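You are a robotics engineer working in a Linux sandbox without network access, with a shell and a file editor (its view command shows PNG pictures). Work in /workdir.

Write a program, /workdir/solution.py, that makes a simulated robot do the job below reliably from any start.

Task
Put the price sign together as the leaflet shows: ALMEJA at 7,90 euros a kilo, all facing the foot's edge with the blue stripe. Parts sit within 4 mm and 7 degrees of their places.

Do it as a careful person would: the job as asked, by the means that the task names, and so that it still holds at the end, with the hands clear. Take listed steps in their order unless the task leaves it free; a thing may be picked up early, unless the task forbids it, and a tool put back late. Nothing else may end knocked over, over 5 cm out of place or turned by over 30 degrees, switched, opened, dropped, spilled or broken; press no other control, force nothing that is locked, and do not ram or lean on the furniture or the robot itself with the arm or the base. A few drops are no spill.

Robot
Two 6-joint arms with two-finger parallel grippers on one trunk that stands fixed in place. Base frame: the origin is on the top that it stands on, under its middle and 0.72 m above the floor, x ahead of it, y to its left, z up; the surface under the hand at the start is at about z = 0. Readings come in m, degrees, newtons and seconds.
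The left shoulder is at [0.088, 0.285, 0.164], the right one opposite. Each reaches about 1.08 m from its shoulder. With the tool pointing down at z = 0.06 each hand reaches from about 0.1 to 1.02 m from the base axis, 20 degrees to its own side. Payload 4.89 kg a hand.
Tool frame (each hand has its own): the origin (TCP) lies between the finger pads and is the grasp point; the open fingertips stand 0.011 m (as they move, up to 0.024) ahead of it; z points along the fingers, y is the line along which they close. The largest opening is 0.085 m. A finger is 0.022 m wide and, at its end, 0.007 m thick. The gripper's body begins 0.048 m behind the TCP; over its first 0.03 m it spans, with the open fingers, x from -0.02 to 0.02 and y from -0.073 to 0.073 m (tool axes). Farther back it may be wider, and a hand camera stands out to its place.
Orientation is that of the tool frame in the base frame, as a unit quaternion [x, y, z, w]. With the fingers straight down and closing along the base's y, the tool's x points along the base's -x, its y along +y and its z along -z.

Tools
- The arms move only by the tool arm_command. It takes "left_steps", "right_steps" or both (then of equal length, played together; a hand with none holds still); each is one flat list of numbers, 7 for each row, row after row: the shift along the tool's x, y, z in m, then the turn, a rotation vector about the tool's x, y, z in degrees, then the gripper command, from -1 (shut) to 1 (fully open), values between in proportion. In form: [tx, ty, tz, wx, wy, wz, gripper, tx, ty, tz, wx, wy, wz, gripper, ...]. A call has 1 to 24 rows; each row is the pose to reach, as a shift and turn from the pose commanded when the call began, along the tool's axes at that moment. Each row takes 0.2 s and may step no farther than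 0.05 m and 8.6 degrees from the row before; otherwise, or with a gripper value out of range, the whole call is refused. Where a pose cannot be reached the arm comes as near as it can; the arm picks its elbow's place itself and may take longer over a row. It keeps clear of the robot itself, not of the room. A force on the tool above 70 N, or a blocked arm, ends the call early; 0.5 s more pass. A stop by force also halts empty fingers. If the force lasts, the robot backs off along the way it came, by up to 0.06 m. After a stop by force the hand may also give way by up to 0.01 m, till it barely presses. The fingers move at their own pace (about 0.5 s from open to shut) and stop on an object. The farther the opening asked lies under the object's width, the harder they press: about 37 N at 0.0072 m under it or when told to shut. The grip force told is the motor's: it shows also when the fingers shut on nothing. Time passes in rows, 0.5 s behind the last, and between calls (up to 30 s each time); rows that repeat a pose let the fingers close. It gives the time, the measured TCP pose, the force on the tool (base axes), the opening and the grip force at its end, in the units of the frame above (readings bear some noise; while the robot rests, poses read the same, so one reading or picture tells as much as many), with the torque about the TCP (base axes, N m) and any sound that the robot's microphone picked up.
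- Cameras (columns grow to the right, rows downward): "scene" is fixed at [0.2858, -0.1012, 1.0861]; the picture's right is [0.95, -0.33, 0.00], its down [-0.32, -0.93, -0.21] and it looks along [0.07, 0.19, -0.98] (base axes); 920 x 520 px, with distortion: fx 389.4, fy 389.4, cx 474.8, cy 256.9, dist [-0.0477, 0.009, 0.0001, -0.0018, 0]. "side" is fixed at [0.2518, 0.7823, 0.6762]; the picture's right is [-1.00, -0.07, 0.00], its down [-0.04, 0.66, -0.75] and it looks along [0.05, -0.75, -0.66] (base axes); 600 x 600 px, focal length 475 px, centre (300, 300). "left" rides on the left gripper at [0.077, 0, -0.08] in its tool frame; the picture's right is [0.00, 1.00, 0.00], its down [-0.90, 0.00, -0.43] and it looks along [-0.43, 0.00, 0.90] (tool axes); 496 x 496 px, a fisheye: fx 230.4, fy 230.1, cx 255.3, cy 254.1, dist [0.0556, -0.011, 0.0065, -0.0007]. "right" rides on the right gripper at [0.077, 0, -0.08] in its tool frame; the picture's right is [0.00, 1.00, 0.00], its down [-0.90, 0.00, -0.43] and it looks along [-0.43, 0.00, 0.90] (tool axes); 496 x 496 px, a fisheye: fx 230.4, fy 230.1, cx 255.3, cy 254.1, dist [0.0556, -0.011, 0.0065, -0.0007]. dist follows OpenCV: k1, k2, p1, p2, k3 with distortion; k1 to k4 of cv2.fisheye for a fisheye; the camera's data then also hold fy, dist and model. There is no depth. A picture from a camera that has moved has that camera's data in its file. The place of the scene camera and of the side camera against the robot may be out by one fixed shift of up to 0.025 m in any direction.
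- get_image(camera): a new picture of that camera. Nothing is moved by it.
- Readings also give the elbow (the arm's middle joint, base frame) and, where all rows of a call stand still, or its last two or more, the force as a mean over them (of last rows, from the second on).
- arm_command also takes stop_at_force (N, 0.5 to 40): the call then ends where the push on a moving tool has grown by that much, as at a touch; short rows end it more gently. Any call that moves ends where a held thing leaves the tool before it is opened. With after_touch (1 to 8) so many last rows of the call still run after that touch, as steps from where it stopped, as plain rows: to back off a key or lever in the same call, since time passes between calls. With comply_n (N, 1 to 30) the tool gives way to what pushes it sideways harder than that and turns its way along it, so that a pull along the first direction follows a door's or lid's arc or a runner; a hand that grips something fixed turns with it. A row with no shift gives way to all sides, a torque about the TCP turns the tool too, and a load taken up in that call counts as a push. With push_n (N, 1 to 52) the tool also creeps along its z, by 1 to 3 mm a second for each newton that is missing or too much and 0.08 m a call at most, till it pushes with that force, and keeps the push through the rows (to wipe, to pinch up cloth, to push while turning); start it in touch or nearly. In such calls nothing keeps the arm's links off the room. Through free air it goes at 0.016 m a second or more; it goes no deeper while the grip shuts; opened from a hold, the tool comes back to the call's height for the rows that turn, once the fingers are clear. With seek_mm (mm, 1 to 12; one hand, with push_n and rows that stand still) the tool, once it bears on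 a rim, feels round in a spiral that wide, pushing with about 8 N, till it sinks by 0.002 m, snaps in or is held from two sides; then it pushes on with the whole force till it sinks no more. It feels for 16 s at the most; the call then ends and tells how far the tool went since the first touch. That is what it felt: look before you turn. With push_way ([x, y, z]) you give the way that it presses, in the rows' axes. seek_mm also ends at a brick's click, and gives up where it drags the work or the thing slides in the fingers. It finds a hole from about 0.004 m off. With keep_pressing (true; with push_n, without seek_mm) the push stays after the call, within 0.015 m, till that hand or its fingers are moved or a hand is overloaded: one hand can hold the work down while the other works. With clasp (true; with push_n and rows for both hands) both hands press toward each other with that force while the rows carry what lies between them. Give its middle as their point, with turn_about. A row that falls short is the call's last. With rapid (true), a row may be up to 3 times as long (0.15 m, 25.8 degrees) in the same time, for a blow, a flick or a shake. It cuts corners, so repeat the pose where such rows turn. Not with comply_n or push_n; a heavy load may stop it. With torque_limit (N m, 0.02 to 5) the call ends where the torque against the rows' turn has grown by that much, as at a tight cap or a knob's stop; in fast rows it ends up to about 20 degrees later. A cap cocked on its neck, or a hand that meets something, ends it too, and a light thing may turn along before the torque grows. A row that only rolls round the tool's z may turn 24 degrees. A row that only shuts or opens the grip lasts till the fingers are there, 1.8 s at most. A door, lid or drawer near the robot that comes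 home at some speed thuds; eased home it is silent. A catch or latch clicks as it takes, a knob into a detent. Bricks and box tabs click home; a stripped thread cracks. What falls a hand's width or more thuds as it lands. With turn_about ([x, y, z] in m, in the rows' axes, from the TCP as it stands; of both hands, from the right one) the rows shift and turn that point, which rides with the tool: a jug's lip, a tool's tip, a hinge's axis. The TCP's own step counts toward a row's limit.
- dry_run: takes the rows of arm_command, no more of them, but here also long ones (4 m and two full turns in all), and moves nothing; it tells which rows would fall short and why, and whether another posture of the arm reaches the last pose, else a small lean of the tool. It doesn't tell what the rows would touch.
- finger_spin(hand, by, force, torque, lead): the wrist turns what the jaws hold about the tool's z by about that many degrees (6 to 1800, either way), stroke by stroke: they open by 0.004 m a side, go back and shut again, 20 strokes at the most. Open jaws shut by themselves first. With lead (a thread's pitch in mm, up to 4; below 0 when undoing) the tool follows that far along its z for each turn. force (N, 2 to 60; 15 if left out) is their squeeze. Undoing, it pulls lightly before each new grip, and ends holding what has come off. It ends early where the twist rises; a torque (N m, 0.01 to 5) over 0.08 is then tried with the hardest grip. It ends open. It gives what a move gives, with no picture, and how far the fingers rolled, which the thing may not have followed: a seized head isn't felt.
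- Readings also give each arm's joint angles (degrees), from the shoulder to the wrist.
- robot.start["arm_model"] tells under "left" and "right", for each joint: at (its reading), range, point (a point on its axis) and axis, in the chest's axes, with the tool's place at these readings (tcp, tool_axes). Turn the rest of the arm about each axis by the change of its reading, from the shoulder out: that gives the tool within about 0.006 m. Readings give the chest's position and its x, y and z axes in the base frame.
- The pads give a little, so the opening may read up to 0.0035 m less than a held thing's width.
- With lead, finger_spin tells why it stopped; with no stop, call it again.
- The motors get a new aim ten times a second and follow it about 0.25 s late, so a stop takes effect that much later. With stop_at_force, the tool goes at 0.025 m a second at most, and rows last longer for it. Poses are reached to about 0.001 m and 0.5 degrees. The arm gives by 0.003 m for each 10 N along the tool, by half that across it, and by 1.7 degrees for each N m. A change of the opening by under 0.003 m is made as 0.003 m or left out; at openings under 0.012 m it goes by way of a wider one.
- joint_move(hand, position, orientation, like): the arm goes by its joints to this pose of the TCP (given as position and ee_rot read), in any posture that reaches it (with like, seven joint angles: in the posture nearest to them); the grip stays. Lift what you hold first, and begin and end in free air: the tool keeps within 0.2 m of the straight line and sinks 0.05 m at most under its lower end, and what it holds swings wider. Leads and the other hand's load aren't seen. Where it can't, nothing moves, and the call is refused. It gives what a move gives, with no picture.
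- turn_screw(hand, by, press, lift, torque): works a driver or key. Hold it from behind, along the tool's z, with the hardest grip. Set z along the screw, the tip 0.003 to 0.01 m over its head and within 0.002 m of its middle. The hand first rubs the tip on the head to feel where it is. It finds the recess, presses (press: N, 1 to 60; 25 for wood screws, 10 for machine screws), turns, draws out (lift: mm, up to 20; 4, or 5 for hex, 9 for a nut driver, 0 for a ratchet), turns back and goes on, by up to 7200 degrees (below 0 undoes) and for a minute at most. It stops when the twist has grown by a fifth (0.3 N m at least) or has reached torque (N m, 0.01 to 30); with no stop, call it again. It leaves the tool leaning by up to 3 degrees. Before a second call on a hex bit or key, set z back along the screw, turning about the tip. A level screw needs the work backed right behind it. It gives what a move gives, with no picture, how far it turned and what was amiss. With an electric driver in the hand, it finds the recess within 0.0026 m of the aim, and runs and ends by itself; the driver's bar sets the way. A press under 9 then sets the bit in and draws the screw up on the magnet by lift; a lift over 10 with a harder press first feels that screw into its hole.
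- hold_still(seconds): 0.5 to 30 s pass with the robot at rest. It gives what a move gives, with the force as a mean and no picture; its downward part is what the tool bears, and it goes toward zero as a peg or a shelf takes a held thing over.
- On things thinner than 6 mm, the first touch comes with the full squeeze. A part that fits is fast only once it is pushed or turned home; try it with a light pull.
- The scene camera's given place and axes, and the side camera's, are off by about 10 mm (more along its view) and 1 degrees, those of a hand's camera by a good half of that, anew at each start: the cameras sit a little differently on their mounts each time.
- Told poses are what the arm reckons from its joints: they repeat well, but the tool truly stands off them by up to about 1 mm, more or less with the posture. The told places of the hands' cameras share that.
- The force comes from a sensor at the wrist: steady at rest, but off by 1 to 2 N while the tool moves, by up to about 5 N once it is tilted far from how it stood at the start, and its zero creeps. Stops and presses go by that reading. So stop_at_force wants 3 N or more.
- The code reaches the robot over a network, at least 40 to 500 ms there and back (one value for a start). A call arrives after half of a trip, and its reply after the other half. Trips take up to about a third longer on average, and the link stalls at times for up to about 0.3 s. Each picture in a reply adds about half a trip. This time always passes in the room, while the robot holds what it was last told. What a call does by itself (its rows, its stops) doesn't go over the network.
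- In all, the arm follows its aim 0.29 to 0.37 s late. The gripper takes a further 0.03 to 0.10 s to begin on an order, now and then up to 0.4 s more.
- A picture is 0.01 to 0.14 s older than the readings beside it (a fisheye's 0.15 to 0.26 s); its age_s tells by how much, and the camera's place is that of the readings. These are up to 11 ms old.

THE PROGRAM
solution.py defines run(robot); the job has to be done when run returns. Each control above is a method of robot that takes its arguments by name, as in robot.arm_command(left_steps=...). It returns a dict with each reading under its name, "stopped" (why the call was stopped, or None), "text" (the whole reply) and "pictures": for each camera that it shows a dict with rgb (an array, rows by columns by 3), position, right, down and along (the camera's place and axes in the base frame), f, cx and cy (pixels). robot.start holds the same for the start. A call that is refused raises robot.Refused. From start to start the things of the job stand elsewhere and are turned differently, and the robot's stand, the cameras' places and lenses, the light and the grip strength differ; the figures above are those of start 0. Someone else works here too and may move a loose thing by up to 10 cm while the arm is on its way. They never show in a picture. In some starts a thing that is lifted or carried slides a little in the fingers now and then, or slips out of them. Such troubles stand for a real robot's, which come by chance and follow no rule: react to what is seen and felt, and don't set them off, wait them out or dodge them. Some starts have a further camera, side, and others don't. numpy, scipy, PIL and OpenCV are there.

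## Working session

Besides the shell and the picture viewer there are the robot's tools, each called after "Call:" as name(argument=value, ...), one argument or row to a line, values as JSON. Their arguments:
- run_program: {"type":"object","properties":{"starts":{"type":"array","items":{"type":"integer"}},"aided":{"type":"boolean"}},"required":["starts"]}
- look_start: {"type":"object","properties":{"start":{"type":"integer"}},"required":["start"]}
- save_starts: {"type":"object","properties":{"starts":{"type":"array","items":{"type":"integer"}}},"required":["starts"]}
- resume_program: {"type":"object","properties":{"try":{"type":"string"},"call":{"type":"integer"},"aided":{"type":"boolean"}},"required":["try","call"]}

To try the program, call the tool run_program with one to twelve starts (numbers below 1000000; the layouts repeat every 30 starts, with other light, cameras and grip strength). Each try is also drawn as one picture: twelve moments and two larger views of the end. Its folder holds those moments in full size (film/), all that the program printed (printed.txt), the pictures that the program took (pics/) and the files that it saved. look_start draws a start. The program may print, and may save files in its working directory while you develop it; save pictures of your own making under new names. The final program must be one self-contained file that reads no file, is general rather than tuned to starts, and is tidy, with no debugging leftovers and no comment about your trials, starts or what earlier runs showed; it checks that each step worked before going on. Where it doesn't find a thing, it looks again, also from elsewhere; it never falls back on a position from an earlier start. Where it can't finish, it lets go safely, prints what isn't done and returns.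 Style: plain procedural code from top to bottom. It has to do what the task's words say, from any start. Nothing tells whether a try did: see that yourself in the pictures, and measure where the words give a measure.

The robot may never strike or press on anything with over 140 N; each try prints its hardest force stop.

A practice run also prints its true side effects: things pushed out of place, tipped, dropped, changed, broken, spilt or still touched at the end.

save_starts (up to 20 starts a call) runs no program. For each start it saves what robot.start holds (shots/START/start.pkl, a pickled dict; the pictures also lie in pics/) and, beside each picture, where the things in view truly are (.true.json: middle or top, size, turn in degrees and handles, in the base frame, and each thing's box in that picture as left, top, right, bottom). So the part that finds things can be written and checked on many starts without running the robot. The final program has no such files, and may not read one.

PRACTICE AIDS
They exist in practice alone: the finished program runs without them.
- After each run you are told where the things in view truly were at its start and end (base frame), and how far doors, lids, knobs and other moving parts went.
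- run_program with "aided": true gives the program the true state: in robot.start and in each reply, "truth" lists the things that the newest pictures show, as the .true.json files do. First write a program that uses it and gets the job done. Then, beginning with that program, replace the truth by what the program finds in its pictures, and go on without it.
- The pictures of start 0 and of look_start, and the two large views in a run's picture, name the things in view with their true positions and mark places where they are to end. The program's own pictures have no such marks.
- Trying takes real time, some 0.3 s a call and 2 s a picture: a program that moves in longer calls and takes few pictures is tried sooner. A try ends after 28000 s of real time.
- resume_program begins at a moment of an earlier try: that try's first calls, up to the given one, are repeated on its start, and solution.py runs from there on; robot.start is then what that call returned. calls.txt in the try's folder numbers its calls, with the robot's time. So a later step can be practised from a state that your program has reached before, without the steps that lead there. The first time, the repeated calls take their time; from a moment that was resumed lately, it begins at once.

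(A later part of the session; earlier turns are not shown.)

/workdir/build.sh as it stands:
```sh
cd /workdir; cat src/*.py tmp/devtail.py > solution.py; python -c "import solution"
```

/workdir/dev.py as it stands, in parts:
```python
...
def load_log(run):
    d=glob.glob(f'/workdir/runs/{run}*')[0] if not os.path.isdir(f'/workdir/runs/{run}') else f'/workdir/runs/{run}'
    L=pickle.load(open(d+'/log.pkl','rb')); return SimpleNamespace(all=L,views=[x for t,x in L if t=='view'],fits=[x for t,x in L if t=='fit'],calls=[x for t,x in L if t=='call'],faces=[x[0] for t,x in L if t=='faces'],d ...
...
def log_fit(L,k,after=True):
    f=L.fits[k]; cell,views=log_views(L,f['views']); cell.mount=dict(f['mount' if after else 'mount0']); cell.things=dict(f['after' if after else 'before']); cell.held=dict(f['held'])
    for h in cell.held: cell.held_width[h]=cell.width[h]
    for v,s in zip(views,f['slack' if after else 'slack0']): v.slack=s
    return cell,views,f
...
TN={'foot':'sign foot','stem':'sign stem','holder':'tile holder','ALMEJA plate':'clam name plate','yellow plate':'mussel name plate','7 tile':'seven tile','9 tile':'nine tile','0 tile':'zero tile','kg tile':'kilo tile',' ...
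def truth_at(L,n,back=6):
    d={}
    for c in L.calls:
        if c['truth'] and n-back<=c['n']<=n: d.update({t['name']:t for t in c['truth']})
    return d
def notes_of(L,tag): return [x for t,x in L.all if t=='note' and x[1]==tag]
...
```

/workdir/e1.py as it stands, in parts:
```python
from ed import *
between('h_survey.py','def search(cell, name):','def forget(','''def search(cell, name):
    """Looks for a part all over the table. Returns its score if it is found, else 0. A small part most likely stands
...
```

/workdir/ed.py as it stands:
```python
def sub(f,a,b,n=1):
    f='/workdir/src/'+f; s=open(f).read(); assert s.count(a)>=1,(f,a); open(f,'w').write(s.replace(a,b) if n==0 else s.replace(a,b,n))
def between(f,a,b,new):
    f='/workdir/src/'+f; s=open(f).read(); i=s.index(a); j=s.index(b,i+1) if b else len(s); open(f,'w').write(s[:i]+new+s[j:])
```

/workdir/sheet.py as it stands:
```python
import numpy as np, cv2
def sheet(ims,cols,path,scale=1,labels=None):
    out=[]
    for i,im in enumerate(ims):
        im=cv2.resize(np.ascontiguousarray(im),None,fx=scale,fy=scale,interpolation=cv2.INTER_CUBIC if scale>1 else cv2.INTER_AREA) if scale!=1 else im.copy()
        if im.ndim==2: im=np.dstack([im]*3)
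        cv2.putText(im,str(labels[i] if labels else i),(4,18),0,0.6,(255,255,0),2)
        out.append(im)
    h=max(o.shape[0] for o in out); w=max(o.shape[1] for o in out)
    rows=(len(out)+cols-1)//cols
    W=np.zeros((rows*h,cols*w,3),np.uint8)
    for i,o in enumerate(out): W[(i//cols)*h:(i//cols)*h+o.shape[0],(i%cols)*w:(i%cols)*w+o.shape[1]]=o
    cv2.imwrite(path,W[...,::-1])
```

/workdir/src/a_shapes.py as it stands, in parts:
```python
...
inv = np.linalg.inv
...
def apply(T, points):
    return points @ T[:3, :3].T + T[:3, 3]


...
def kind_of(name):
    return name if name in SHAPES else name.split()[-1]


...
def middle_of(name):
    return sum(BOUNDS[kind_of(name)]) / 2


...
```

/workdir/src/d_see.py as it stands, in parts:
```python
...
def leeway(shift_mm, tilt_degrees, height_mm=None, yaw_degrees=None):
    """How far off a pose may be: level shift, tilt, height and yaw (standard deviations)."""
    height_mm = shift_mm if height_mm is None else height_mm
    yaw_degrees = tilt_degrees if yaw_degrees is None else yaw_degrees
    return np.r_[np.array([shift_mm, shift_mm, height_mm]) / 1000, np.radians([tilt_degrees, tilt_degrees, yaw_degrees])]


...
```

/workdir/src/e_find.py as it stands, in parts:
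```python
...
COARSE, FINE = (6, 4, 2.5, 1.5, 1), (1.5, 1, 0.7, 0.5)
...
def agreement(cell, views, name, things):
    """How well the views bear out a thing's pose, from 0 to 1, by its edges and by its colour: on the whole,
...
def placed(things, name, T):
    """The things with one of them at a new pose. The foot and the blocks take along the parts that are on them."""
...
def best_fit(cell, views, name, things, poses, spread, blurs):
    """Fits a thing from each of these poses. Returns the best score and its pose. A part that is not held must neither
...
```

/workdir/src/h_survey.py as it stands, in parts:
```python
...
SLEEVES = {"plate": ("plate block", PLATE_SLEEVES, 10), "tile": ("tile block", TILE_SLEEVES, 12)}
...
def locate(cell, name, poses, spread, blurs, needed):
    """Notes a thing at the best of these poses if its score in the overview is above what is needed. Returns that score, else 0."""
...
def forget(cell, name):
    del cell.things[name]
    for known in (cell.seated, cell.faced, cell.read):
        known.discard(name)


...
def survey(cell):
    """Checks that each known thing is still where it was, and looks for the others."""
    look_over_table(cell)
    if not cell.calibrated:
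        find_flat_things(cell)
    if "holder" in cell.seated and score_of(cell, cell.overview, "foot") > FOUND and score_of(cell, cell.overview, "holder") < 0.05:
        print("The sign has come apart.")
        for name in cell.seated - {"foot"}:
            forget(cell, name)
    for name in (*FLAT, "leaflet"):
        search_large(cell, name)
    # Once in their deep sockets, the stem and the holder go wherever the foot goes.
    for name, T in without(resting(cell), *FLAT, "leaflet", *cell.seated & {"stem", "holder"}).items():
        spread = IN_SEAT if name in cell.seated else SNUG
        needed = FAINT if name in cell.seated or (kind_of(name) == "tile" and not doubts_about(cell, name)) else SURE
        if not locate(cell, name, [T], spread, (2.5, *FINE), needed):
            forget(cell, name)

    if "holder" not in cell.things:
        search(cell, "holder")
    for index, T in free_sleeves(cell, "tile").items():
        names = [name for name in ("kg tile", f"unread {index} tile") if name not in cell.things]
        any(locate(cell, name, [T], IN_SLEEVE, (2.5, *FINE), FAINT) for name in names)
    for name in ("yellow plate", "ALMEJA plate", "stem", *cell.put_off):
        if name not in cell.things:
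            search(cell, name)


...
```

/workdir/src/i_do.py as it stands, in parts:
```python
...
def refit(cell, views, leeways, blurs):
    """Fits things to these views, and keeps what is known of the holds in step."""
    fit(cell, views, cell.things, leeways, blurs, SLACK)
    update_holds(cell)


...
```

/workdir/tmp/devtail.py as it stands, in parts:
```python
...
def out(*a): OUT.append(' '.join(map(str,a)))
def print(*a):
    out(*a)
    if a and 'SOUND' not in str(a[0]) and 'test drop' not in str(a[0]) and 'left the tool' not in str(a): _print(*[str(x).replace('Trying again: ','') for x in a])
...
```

Call:
run_program(
  starts=[83,62,64,66,71,72,75,85],
  aided=true,
)

```text
start 83: the program ran to its end; ended at 654 s after 269 calls; force stops 0; side effects: none; picture: runs/026_start83/film.png
truly, at the start (base frame, m): sign foot middle [0.227, -0.043, 0.02], turned 5.0 degrees; sign stem middle [0.258, -0.149, 0.006], turned -100.0 degrees; tile holder middle [0.191, -0.225, 0.02], turned -5.0 degrees; clam name plate middle [0.406, -0.315, 0.033], turned -86.0 degrees; seven tile middle [0.29, 0.103, 0.044], turned -79.0 degrees; nine tile middle [0.373, 0.119, 0.044], turned -79.0 degrees; zero tile middle [0.192, 0.16, 0.044], turned -79.0 degrees; kilo tile middle [0.276, 0.176, 0.044], turned -79.0 degrees; leaflet middle [0.557, 0.127, 0.133], turned -88.0 degrees; mussel name plate middle [0.321, -0.322, 0.033], turned -86.0 degrees; two tile middle [0.359, 0.192, 0.044], turned -79.0 degrees; plate block middle [0.311, -0.322, 0.02], turned -86.0 degrees
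truly, at the end (base frame, m): sign foot middle [0.227, -0.043, 0.02], turned 5.0 degrees; sign stem middle [0.227, -0.036, 0.065], turned -176.0 degrees; tile holder middle [0.228, -0.043, 0.136], turned 5.0 degrees; clam name plate middle [0.229, -0.06, 0.146], turned 5.0 degrees; seven tile middle [0.159, -0.032, 0.199], turned 5.0 degrees; nine tile middle [0.204, -0.028, 0.199], turned 4.0 degrees; zero tile middle [0.249, -0.024, 0.199], turned 5.0 degrees; kilo tile middle [0.294, -0.021, 0.199], turned 4.0 degrees; mussel name plate middle [0.316, -0.322, 0.033], turned -86.0 degrees; plate block middle [0.307, -0.323, 0.02], turned -86.0 degrees; leaflet middle [0.557, 0.127, 0.133], turned -88.0 degrees; two tile middle [0.359, 0.191, 0.044], turned -79.0 degrees
GAIN {'left': 1, 'right': 1}
The sign is put together.
cpu 92 pics 77 calls 269

start 62: the program ran to its end; ended at 1415 s after 477 calls; force stops 0; side effects: none; picture: runs/026_start62/film.png
truly, at the start (base frame, m): sign foot middle [0.203, -0.052, 0.02], turned -33.0 degrees; sign stem middle [0.396, -0.074, 0.006], turned -115.0 degrees; tile holder middle [0.245, -0.303, 0.036], turned -93.0 degrees; clam name plate middle [0.378, -0.352, 0.033], turned -93.0 degrees; seven tile middle [0.377, 0.131, 0.044], turned -95.0 degrees; nine tile middle [0.462, 0.124, 0.044], turned -95.0 degrees; zero tile middle [0.299, 0.212, 0.044], turned -95.0 degrees; kilo tile middle [0.383, 0.205, 0.044], turned -95.0 degrees; two tile middle [0.468, 0.198, 0.044], turned -95.0 degrees; leaflet middle [0.594, -0.14, 0.133], turned -91.0 degrees; tile block middle [0.38, 0.168, 0.011], turned -95.0 degrees; four tile middle [0.292, 0.139, 0.044], turned -95.0 degrees;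 mussel name plate middle [0.297, -0.348, 0.033], turned -93.0 degrees; plate block middle [0.283, -0.347, 0.02], turned -93.0 degrees
truly, at the end (base frame, m): sign foot middle [0.203, -0.052, 0.02], turned -33.0 degrees; sign stem middle [0.208, -0.045, 0.065], turned -33.0 degrees; tile holder middle [0.204, -0.051, 0.136], turned -33.0 degrees; clam name plate middle [0.194, -0.066, 0.146], turned -33.0 degrees; seven tile middle [0.157, -0.001, 0.199], turned -33.0 degrees; nine tile middle [0.194, -0.025, 0.199], turned -33.0 degrees; zero tile middle [0.232, -0.05, 0.199], turned -33.0 degrees; kilo tile middle [0.27, -0.074, 0.199], turned -33.0 degrees; mussel name plate middle [0.297, -0.348, 0.033], turned -93.0 degrees; two tile middle [0.47, 0.197, 0.044], turned -95.0 degrees; leaflet middle [0.594, -0.14, 0.133], turned -91.0 degrees; plate block middle [0.283, -0.347, 0.02], turned -93.0 degrees; tile block middle [0.383, 0.168, 0.011], turned -95.0 degrees
GAIN {'left': 0.5, 'right': 0.5}
the 0 tile is not where it should be.
the 9 tile is the other way up.
the 9 tile is not where it should be.
the 9 tile is not to be seen.
the kg tile slipped out of the left hand.
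The sign is put together.
cpu 252 pics 141 calls 477

start 64: the program ran to its end; ended at 631 s after 238 calls; force stops 0; side effects: none; picture: runs/026_start64/film.png
truly, at the start (base frame, m): sign foot middle [0.301, -0.032, 0.02], turned -167.0 degrees; sign stem middle [0.326, -0.159, 0.006], turned -79.0 degrees; tile holder middle [0.202, -0.247, 0.053], turned -44.0 degrees; clam name plate middle [0.388, -0.316, 0.033], turned -85.0 degrees; seven tile middle [0.382, 0.134, 0.044], turned -89.0 degrees; nine tile middle [0.467, 0.135, 0.044], turned -89.0 degrees; zero tile middle [0.296, 0.207, 0.044], turned -89.0 degrees; kilo tile middle [0.381, 0.208, 0.044], turned -89.0 degrees; leaflet middle [0.605, 0.003, 0.133], turned -90.0 degrees; two tile middle [0.466, 0.209, 0.044], turned -89.0 degrees; mussel name plate middle [0.304, -0.324, 0.033], turned -85.0 degrees; plate block middle [0.294, -0.325, 0.02], turned -85.0 degrees; tile block middle [0.381, 0.171, 0.011], turned -89.0 degrees
truly, at the end (base frame, m): sign foot middle [0.301, -0.032, 0.02], turned -167.0 degrees; sign stem middle [0.303, -0.039, 0.065], turned 13.0 degrees; tile holder middle [0.301, -0.032, 0.136], turned -167.0 degrees; clam name plate middle [0.297, -0.016, 0.146], turned -167.0 degrees; seven tile middle [0.37, -0.034, 0.199], turned -167.0 degrees; nine tile middle [0.326, -0.044, 0.199], turned -167.0 degrees; zero tile middle [0.283, -0.054, 0.199], turned -167.0 degrees; kilo tile middle [0.239, -0.064, 0.199], turned -167.0 degrees; two tile middle [0.466, 0.208, 0.044], turned -89.0 degrees; mussel name plate middle [0.302, -0.324, 0.033], turned -85.0 degrees; plate block middle [0.292, -0.325, 0.02], turned -85.0 degrees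; tile block middle [0.381, 0.171, 0.011], turned -89.0 degrees
GAIN {'left': 1.4, 'right': 1.4}
The sign is put together.
cpu 90 pics 74 calls 238

start 66: the program ran to its end; ended at 590 s after 240 calls; force stops 0; side effects: none; picture: runs/026_start66/film.png
truly, at the start (base frame, m): sign foot middle [0.298, 0.056, 0.02], turned 16.0 degrees; sign stem middle [0.394, -0.1, 0.006], turned -103.0 degrees; tile holder middle [0.145, -0.233, 0.043], turned -75.0 degrees; clam name plate middle [0.441, -0.286, 0.033], turned -99.0 degrees; seven tile middle [0.367, 0.231, 0.044], turned -94.0 degrees; nine tile middle [0.452, 0.225, 0.044], turned -94.0 degrees; zero tile middle [0.288, 0.31, 0.044], turned -94.0 degrees; kilo tile middle [0.373, 0.304, 0.044], turned -94.0 degrees; leaflet middle [0.608, 0.093, 0.133], turned -89.0 degrees; two tile middle [0.457, 0.298, 0.044], turned -94.0 degrees; mussel name plate middle [0.357, -0.272, 0.033], turned -99.0 degrees; tile block middle [0.37, 0.267, 0.011], turned -94.0 degrees; plate block middle [0.347, -0.271, 0.02], turned -99.0 degrees; four tile middle [0.283, 0.236, 0.044], turned -94.0 degrees
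truly, at the end (base frame, m): sign foot middle [0.298, 0.056, 0.02], turned 16.0 degrees; sign stem middle [0.296, 0.064, 0.065], turned -164.0 degrees; tile holder middle [0.298, 0.057, 0.136], turned 16.0 degrees; clam name plate middle [0.302, 0.04, 0.146], turned 16.0 degrees; seven tile middle [0.229, 0.055, 0.199], turned 15.0 degrees; nine tile middle [0.272, 0.067, 0.199], turned 16.0 degrees; zero tile middle [0.315, 0.079, 0.199], turned 16.0 degrees; kilo tile middle [0.358, 0.091, 0.199], turned 16.0 degrees; two tile middle [0.458, 0.298, 0.044], turned -94.0 degrees; mussel name plate middle [0.357, -0.272, 0.033], turned -99.0 degrees; tile block middle [0.371, 0.267, 0.011], turned -94.0 degrees; plate block middle [0.347, -0.271, 0.02], turned -99.0 degrees; four tile middle [0.283, 0.236, 0.044], turned -94.0 degrees; leaflet middle [0.608, 0.093, 0.133], turned -89.0 degrees
GAIN {'left': 1.65, 'right': 1}
The sign is put together.
cpu 73 pics 72 calls 240

start 71: the program ran to its end; ended at 866 s after 336 calls; force stops 0; side effects: none; picture: runs/026_start71/film.png
truly, at the start (base frame, m): sign foot middle [0.395, -0.057, 0.02], turned -51.0 degrees; sign stem middle [0.218, -0.138, 0.006], turned -90.0 degrees; tile holder middle [0.33, -0.359, 0.034], turned -103.0 degrees; clam name plate middle [0.468, -0.282, 0.019], turned -88.0 degrees; seven tile middle [0.243, 0.119, 0.044], turned -85.0 degrees; nine tile middle [0.328, 0.127, 0.044], turned -85.0 degrees; zero tile middle [0.151, 0.185, 0.044], turned -85.0 degrees; kilo tile middle [0.236, 0.192, 0.044], turned -85.0 degrees; leaflet middle [0.611, -0.032, 0.133], turned -90.0 degrees; two tile middle [0.321, 0.2, 0.044], turned -85.0 degrees;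 mussel name plate middle [0.421, -0.27, 0.018], turned -88.0 degrees; plate block middle [0.389, -0.293, 0.02], turned -88.0 degrees; tile block middle [0.24, 0.156, 0.011], turned -85.0 degrees; four tile middle [0.158, 0.111, 0.044], turned -85.0 degrees
truly, at the end (base frame, m): sign foot middle [0.395, -0.057, 0.02], turned -51.0 degrees; sign stem middle [0.401, -0.052, 0.065], turned -51.0 degrees; tile holder middle [0.396, -0.056, 0.136], turned -51.0 degrees; clam name plate middle [0.383, -0.067, 0.146], turned -51.0 degrees; seven tile middle [0.367, 0.006, 0.199], turned -52.0 degrees; nine tile middle [0.395, -0.028, 0.199], turned -52.0 degrees; zero tile middle [0.423, -0.064, 0.199], turned -52.0 degrees; kilo tile middle [0.451, -0.099, 0.199], turned -52.0 degrees; mussel name plate middle [0.421, -0.27, 0.018], turned -88.0 degrees; plate block middle [0.39, -0.293, 0.02], turned -88.0 degrees; two tile middle [0.323, 0.201, 0.044], turned -85.0 degrees
GAIN {'left': 1, 'right': 1.65}
there was no good grip on the ALMEJA plate.
there is no free way for the left hand.
The sign is put together.
cpu 128 pics 97 calls 336

start 72: the program ran to its end; ended at 1135 s after 379 calls; force stops 0; side effects: none; picture: runs/026_start72/film.png
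truly, at the start (base frame, m): sign foot middle [0.305, 0.048, 0.02], turned 42.0 degrees; sign stem middle [0.296, -0.086, 0.006], turned -89.0 degrees; tile holder middle [0.252, -0.343, 0.053], turned -135.0 degrees; clam name plate middle [0.437, -0.222, 0.033], turned -79.0 degrees; seven tile middle [0.309, 0.208, 0.044], turned -86.0 degrees; nine tile middle [0.394, 0.214, 0.044], turned -86.0 degrees; zero tile middle [0.219, 0.276, 0.044], turned -86.0 degrees; kilo tile middle [0.304, 0.282, 0.044], turned -86.0 degrees; leaflet middle [0.598, 0.115, 0.133], turned -86.0 degrees; mussel name plate middle [0.353, -0.239, 0.033], turned -79.0 degrees; plate block middle [0.344, -0.241, 0.02], turned -79.0 degrees; two tile middle [0.389, 0.288, 0.044], turned -86.0 degrees
truly, at the end (base frame, m): sign foot middle [0.218, 0.043, 0.02], turned 52.0 degrees; sign stem middle [0.212, 0.048, 0.065], turned 51.0 degrees; tile holder middle [0.218, 0.044, 0.136], turned 51.0 degrees; clam name plate middle [0.231, 0.034, 0.146], turned 51.0 degrees; seven tile middle [0.162, 0.002, 0.199], turned 51.0 degrees; nine tile middle [0.19, 0.037, 0.199], turned 51.0 degrees; zero tile middle [0.218, 0.072, 0.199], turned 51.0 degrees; kilo tile middle [0.247, 0.107, 0.199], turned 51.0 degrees; two tile middle [0.39, 0.288, 0.044], turned -86.0 degrees; mussel name plate middle [0.354, -0.239, 0.033], turned -79.0 degrees; plate block middle [0.344, -0.241, 0.02], turned -79.0 degrees; leaflet middle [0.598, 0.115, 0.133], turned -86.0 degrees; tile block middle [0.307, 0.245, 0.011], turned -86.0 degrees
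GAIN {'left': 1.65, 'right': 1}
the foot is not where it should be.
the 9 tile slipped out of the left hand.
the kg tile slipped out of the left hand.
The sign is put together.
cpu 134 pics 110 calls 379

start 75: the program ran to its end; ended at 743 s after 249 calls; force stops 0; side effects: none; picture: runs/026_start75/film.png
truly, at the start (base frame, m): sign foot middle [0.338, 0.072, 0.02], turned -12.0 degrees; sign stem middle [0.421, -0.09, 0.006], turned -121.0 degrees; tile holder middle [0.125, -0.149, 0.043], turned 121.0 degrees; clam name plate middle [0.35, -0.28, 0.033], turned -98.0 degrees; seven tile middle [0.373, 0.239, 0.044], turned -70.0 degrees; nine tile middle [0.453, 0.268, 0.044], turned -70.0 degrees; zero tile middle [0.268, 0.28, 0.044], turned -70.0 degrees; kilo tile middle [0.348, 0.309, 0.044], turned -70.0 degrees; leaflet middle [0.616, 0.029, 0.133], turned -91.0 degrees; two tile middle [0.428, 0.337, 0.044], turned -70.0 degrees; tile block middle [0.361, 0.274, 0.011], turned -70.0 degrees; four tile middle [0.293, 0.21, 0.044], turned -70.0 degrees
truly, at the end (base frame, m): sign foot middle [0.338, 0.072, 0.02], turned -12.0 degrees; sign stem middle [0.34, 0.079, 0.065], turned 168.0 degrees; tile holder middle [0.338, 0.072, 0.136], turned -13.0 degrees; clam name plate middle [0.334, 0.056, 0.146], turned -13.0 degrees; seven tile middle [0.276, 0.103, 0.199], turned -12.0 degrees; nine tile middle [0.32, 0.093, 0.199], turned -13.0 degrees; zero tile middle [0.364, 0.084, 0.199], turned -13.0 degrees; kilo tile middle [0.408, 0.074, 0.199], turned -12.0 degrees; two tile middle [0.432, 0.332, 0.044], turned -73.0 degrees; tile block middle [0.362, 0.271, 0.011], turned -72.0 degrees; mussel name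 plate middle [0.266, -0.268, 0.033], turned -98.0 degrees; four tile middle [0.292, 0.21, 0.044], turned -72.0 degrees; plate block middle [0.256, -0.267, 0.02], turned -98.0 degrees
GAIN {'left': 0.5, 'right': 0.5}
The sign is put together.
cpu 80 pics 74 calls 249

start 85: the program ran to its end; ended at 676 s after 280 calls; force stops 0; side effects: none; picture: runs/026_start85/film.png
truly, at the start (base frame, m): sign foot middle [0.244, -0.151, 0.02], turned 5.0 degrees; sign stem middle [0.298, -0.265, 0.006], turned -93.0 degrees; tile holder middle [0.212, -0.645, 0.026], turned 136.0 degrees; clam name plate middle [0.379, -0.444, 0.033], turned -62.0 degrees; seven tile middle [0.328, 0.033, 0.044], turned -102.0 degrees; nine tile middle [0.411, 0.015, 0.044], turned -102.0 degrees; zero tile middle [0.261, 0.124, 0.044], turned -102.0 degrees; kilo tile middle [0.344, 0.105, 0.044], turned -102.0 degrees; mussel name plate middle [0.304, -0.484, 0.033], turned -62.0 degrees; leaflet middle [0.581, -0.16, 0.133], turned -91.0 degrees; two tile middle [0.427, 0.087, 0.044], turned -102.0 degrees; plate block middle [0.295, -0.489, 0.02], turned -62.0 degrees; tile block middle [0.336, 0.069, 0.011], turned -102.0 degrees; four tile middle [0.245, 0.051, 0.044], turned -102.0 degrees
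truly, at the end (base frame, m): sign foot middle [0.244, -0.151, 0.02], turned 5.0 degrees; sign stem middle [0.244, -0.144, 0.065], turned -175.0 degrees; tile holder middle [0.245, -0.151, 0.136], turned 5.0 degrees; clam name plate middle [0.246, -0.168, 0.146], turned 5.0 degrees; seven tile middle [0.176, -0.141, 0.199], turned 6.0 degrees; nine tile middle [0.221, -0.136, 0.199], turned 6.0 degrees; zero tile middle [0.265, -0.132, 0.199], turned 5.0 degrees; kilo tile middle [0.31, -0.128, 0.199], turned 5.0 degrees; mussel name plate middle [0.303, -0.485, 0.033], turned -62.0 degrees; leaflet middle [0.581, -0.16, 0.133], turned -91.0 degrees; plate block middle [0.294, -0.489, 0.02], turned -62.0 degrees
GAIN {'left': 1, 'right': 1.65}
The sign is put together.
cpu 89 pics 79 calls 280
```

```bash
cd /workdir && export OMP_NUM_THREADS=1 && sh build.sh; cp -r src bak/src_026; sed -n '/done ALMEJA/,/done 7/p' runs/026_start62/notes.txt | cut -c1-210 | head -40; cat > s64.py <<'E'
from dev import *
for d in sorted(glob.glob('runs/025_*')+glob.glob('runs/026_*')):
    L=load_log(d[5:]); out=[]
    for n,tag,a in notes_of(L,'closed'):
        name=a[0]
        if kind_of(name) not in SLEEVES: continue
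        ks=[k for k,f in enumerate(L.fits) if f['call']<=n and name in f['leeways']]
        f=L.fits[ks[-1]]; T=f['after'][name]; t=truth_at(L,f['call'],1).get(TN[name])
        if t is None or t['tilt']>10 or f['held']: continue
        e=apply(inv(T),np.array(t['centre']))-middle_of(name); lean=np.degrees(np.arcsin(T[2,1]))
        out.append('%s %.0f,%.0f/%.0f°'%(name[:2],e[0]*1000,e[1]*1000,lean))
    print(d[9:],' | '.join(out))
E
python s64.py
```

```text
#149 done ALMEJA plate [-0.1, -2.5, -0.8, -3.5, -0.2, 0.2] holder:0.47/0.45 ALMEJA plate:0.85/0.79
#152 print unread 0 tile 20.71 unread 3 tile:0.52/0.48
#152 figure 0 0.8779 9 0.7184
#152 print unread 3 tile 24.6
#152 figure 4 0.7662 9 0.5688
#155 print kg tile 14.46 unread 4 tile:0.60/0.50
#155 print unread 4 tile 19.89
#155 figure 7 0.9069 2 0.8336
#155 plan 7 tile left w6 at[ 0  0 44] lean0 -> w6 at[ 0  0 44] lean0
#162 closed 7 tile 0.0008294 0.0059 0.006 7 tile:0.39/0.37 ~tile block:0.54/0.49
#170 held 7 tile [-0.0, 1.0, 2.8, 0.0, -0.1, 0.0]
#170 high 7 tile [-1.3, 2.1, 73.3, -0.3, 0.2, -0.7] 7 tile:0.54/0.37 holder:0.60/0.55 ~tile block:0.56/0.51 ~holder:0.57/0.53 ~plate block:0.42/0.35 ~foot:0.56/0.43
#176 held 7 tile [-0.3, 0.1, -1.3, -0.0, -0.2, -0.0]
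#176 low 7 tile [0.0, -0.1, 17.8, -0.2, -0.4, -0.3] 7 tile:0.56/0.48 holder:0.59/0.57
#178 aim 0 0 -0.0002653
#182 done 7 tile [-1.4, 3.3, -1.0, 1.9, 0.7, -0.1] holder:0.54/0.53 7 tile:0.53/0.43
start60 AL -1,-0/-1° | 7  -0,-1/-0° | 9  -0,-2/2° | 0  -0,1/-3° | kg 0,-5/1°
start61 AL -1,1/-1° | 7  -1,-0/0° | 9  -1,-0/0° | 0  1,2/-2° | kg -1,0/1°
start68 AL -1,1/-1° | 7  1,1/-1° | 9  -1,-2/2° | 0  1,2/-2° | kg -1,-0/-0°
start70 AL 1,-0/4° | 7  -1,0/1° | 9  -1,-0/-0° | 0  -0,0/-0° | kg -0,0/0°
start73 AL 1,1/-0° | 7  -0,-0/-1° | 9  -1,-0/-1° | 0  -0,0/-0° | kg 0,0/-0°
start78 AL 1,0/-1° | 7  2,1/-0° | 9  2,-0/2° | 0  2,1/-1° | kg -0,1/-0°
start79 AL -1,-0/0° | 7  -2,-0/-1° | 9  -1,0/-1° | 0  -1,-1/2° | kg -1,-1/0°
start80 AL 2,0/0° | 7  0,-0/-0° | 9  1,1/-1° | 0  1,-0/-0° | kg 0,-1/-0°
start81 AL 0,1/0° | 7  -0,0/-0° | 9  -0,1/-1° | 0  -1,1/-1° | kg -1,1/-0°
start83 
start84 AL -1,-1/-2° | 7  -1,0/0° | 9  -1,-1/1° | 0  -1,-1/1° | kg -0,0/-2°
start86 AL -0,-1/-1° | 7  1,-1/1° | 9  0,0/-3° | 0  0,-2/0° | kg 0,-1/-0°
start62 AL -0,-0/-1° | 7  -1,0/-1° | 9  -1,-1/1° | 0  1,-2/3° | kg -1,-0/0°
start64 AL 1,1/-1° | 7  1,0/-0° | 9  1,0/-1° | 0  -1,0/-0° | kg -1,0/-0°
start66 AL -1,1/0° | 7  -1,-1/2° | 9  -1,0/0° | 0  -0,0/-1° | kg -0,0/-0°
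start71 7  -1,-1/2° | 9  -1,-1/1° | 0  0,-0/1° | kg -1,-0/-0°
start72 AL 1,-0/1° | 7  -1,-1/-0° | 9  -0,-1/-0° | 0  0,-0/-0° | kg -1,-1/0°
start75 AL -0,1/-1° | 7  2,-1/2° | 9  -0,1/-1° | 0  2,-1/1° | kg 0,0/0°
start83 AL -0,3/-5° | 7  -1,0/-0° | 9  0,0/-1° | 0  -1,-0/0° | kg -1,-1/0°
start85 AL -0,2/-3° | 7  0,1/1° | 9  -1,1/-0° | 0  -1,-0/1° | kg 1,1/0°
```

```bash
cd /workdir && export OMP_NUM_THREADS=1 && sed -n '/done 7/,/done 9/p' runs/026_start62/notes.txt | cut -c1-190 | head -30; cat > s65.py <<'E'
from dev import *
import dev
dev.note=lambda *a:None
E=[]
for d in sorted(glob.glob('runs/025_*')):
    L=load_log(d[5:]); out=[]
    for n,tag,a in notes_of(L,'closed'):
        name=a[0]
        if kind_of(name) not in SLEEVES: continue
        k=[k for k,f in enumerate(L.fits) if f['call']<=n and name in f['leeways']][-1]
        f=L.fits[k]; t=truth_at(L,f['call'],1).get(TN[name])
        if t is None or t['tilt']>10 or f['held']: continue
        cell,views,f=log_fit(L,k,False); block=SLEEVES[kind_of(name)][0]; r=[]
        for mode in (0,1):
            cell,views,f=log_fit(L,k,False)
            if mode:
                T=best_fit(cell, views, block, cell.things, [cell.things[block]], leeway(3, 0.01, 0.3, 2), (4, 2.5, *FINE))[1]
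                cell.things=placed(cell.things,block,T)
            refit(cell, views, {name: leeway(1.5, 2, 0.7)}, (2.5, *FINE))
            T=cell.things[name]; h=0.044 if 'tile' in name else 0.025
            e=apply(inv(T),np.array(t['centre'])+[0,0,h-middle_of(name)[2]]); r+=[e[1]*1000,agreement(cell,views,name,cell.things).score]
        E.append(r)
        if max(abs(r[0]),abs(r[2]))>1.7: print(d[9:],name,np.round(r,2))
E=np.array(E); print(np.sqrt((E**2).mean(0)).round(3))
E
python s65.py
```

```text
#182 done 7 tile [-1.4, 3.3, -1.0, 1.9, 0.7, -0.1] holder:0.54/0.53 7 tile:0.53/0.43
#185 print unread 2 tile 18.87 unread 5 tile:0.45/0.43
#185 figure 2 0.9492 7 0.7781
#185 print unread 5 tile 19.73
#185 figure 9 0.9009 0 0.7827
#185 plan 9 tile left w6 at[ 0  0 44] lean1 -> w6 at[ 0  0 44] lean1
#191 closed 9 tile 0.0005383 0.0059 0.006 9 tile:0.35/0.32 ~tile block:0.57/0.53 ~foot:0.31/0.23
#199 held 9 tile [-0.2, 0.9, 0.3, 0.0, 1.9, -0.0]
#199 high 9 tile [1.2, 0.6, 70.5, 0.4, 1.9, 0.2] 9 tile:0.54/0.35 holder:0.55/0.47 ~tile block:0.54/0.45 ~holder:0.55/0.47 ~plate block:0.63/0.43 ~foot:0.63/0.60
#205 held 9 tile [-0.5, -0.5, -0.7, -0.0, 0.3, 0.0]
#205 low 9 tile [-0.4, -1.7, 18.9, 1.4, -0.2, -0.2] 9 tile:0.53/0.43 holder:0.57/0.48
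#207 aim 0 0 -0.0006181
#211 done 9 tile [0.1, 0.7, -0.5, 1.4, -0.2, -0.9] holder:0.55/0.51 9 tile:0.43/0.29
start60 kg tile [-4.4   0.25 -3.77  0.36]
start61 0 tile [2.01 0.35 1.95 0.36]
[0.958 0.603 0.935 0.606]
```

```bash
cd /workdir && sed -n '/done 9/,/done 0/p' runs/026_start62/notes.txt | cut -c1-230 | head -40
```

```text
#211 done 9 tile [0.1, 0.7, -0.5, 1.4, -0.2, -0.9] holder:0.55/0.51 9 tile:0.43/0.29
#211 plan 0 tile left w6 at[ 0  0 44] lean1 -> w6 at[ 0  0 44] lean1
#214 TROUBLE 0 tile:0.31/0.11
Trying again: the 0 tile is not where it should be.
#238 print unread 0 tile 20.38 foot:0.46 foot:0.47 leaflet:0.69 ALMEJA plate:0.73 unread 0 tile:0.69/0.70
#238 figure 0 0.8905 9 0.7639
#263 TROUBLE settle:0.10/0.41/38 wayup:0.08/0.14
Trying again: the 9 tile is the other way up.
#269 TROUBLE settle:0.15/0.20/33 wayup:0.00/0.01 9 tile:0.01/0.00
Trying again: the 9 tile is not where it should be.
#293 print unread 0 tile 21.45 foot:0.48 foot:0.49 leaflet:0.63 ALMEJA plate:0.60 unread 0 tile:0.73/0.73
#293 figure 0 0.8826 9 0.7649
#313 TROUBLE
Trying again: the 9 tile is not to be seen.
#335 print unread 0 tile 24.05 foot:0.46 foot:0.46 leaflet:0.67 ALMEJA plate:0.62 unread 0 tile:0.48/0.45
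#335 figure 0 0.8951 9 0.7409
#358 print 9 tile 26.6 wayup:0.52/0.40 9 tile:0.53/0.50
#358 figure 9 0.9026 0 0.7824
#362 print 9 tile 26.75 holder:0.62/0.61 wayup:0.54/0.42 9 tile:0.58/0.52
#362 final 9 tile [-0.1, -0.5, -0.7, 0.2, -0.3, 0.2]
#362 plan 0 tile left w6 at[ 0  0 44] lean2 -> w6 at[ 0  0 44] lean0
#369 closed 0 tile 0.0005879 0.0059 0.006 0 tile:0.28/0.16 ~tile block:0.53/0.35
#379 held 0 tile [2.4, 0.7, 2.6, 0.0, -1.0, 0.0]
#379 high 0 tile [2.2, -0.8, 72.9, 0.9, -1.3, -0.5] 0 tile:0.57/0.48 holder:0.53/0.44 ~tile block:0.56/0.45 ~holder:0.53/0.45 ~plate block:0.55/0.43 ~foot:0.65/0.57
#387 held 0 tile [-0.1, -0.1, -0.9, 0.0, 0.2, -0.0]
#387 low 0 tile [-0.7, -0.7, 18.7, -0.8, -0.2, -0.2] 0 tile:0.57/0.50 holder:0.56/0.51
#389 aim 0 0 -0.0002368
#393 done 0 tile [-1.8, 3.5, -2.2, 1.0, -0.1, 0.3] holder:0.52/0.44 0 tile:0.46/0.38
```

```bash
cd /workdir && export OMP_NUM_THREADS=1 && python - <<'E'
from ed import *
sub('h_survey.py','''        if not locate(cell, name, [T], spread, (2.5, *FINE), needed):
            forget(cell, name)
''','''        if not locate(cell, name, [T], spread, (2.5, *FINE), needed):
            # A part that was in its place gets a closer look before it is given up.
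            cell.seated.remove(name) if name in cell.seated else forget(cell, name)
''')
sub('h_survey.py','''        if not locate(cell, name, [T], spread, (2.5, *FINE), needed):
            # A part that was in its place gets a closer look before it is given up.
            cell.seated.remove(name) if name in cell.seated else forget(cell, name)
''','''        if not locate(cell, name, [T], spread, (2.5, *FINE), needed):
            # A part that was in its place stays known, and so gets a closer look before it is given up.
            if name not in cell.seated:
                forget(cell, name)
            cell.seated.discard(name)
''')
E
sh build.sh; grep -B6 -A6 "no free way" runs/026_start71/notes.txt | cut -c1-200
```

```text
#242 low 9 tile [-0.7, -0.5, 19.0, 0.3, 0.3, 0.2] 9 tile:0.50/0.46 holder:0.65/0.62
#244 aim 0 0 0.0005956
#248 done 9 tile [-0.2, 0.4, -0.6, 0.2, -0.2, -1.3] holder:0.62/0.57 9 tile:0.53/0.49
#248 plan 0 tile right w6 at[ 0  0 44] lean15 -> w6 at[ 0  0 44] lean15
#258 closed 0 tile 0.0008777 0.006 0.006 0 tile:0.53/0.48 ~tile block:0.80/0.80
#260 TROUBLE
Trying again: there is no free way for the left hand.
#280 plan 0 tile right w6 at[ 0  0 44] lean0 -> w6 at[ 0  0 44] lean15
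#284 held 0 tile [0.1, -0.1, 1.6, -0.0, 2.2, -0.0] foot:0.64 leaflet:0.57 ALMEJA plate:0.82
#284 high 0 tile [1.0, -1.1, 71.8, 0.3, 2.6, -0.5] 0 tile:0.52/0.50 holder:0.51/0.51 ~holder:0.51/0.49 ~tile block:0.69/0.63 ~plate block:0.63/0.50 ~foot:0.67/0.61
#291 held 0 tile [-1.1, 0.8, -0.0, -0.0, 0.0, -0.0]
#291 low 0 tile [-1.4, 0.6, 17.8, -0.4, -0.2, 0.5] 0 tile:0.51/0.48 holder:0.60/0.55
#293 aim 0 0 -0.0007671
```

```bash
cd /workdir && sh build.sh && cp -r src bak/src_027
```

```text
(no output)
```

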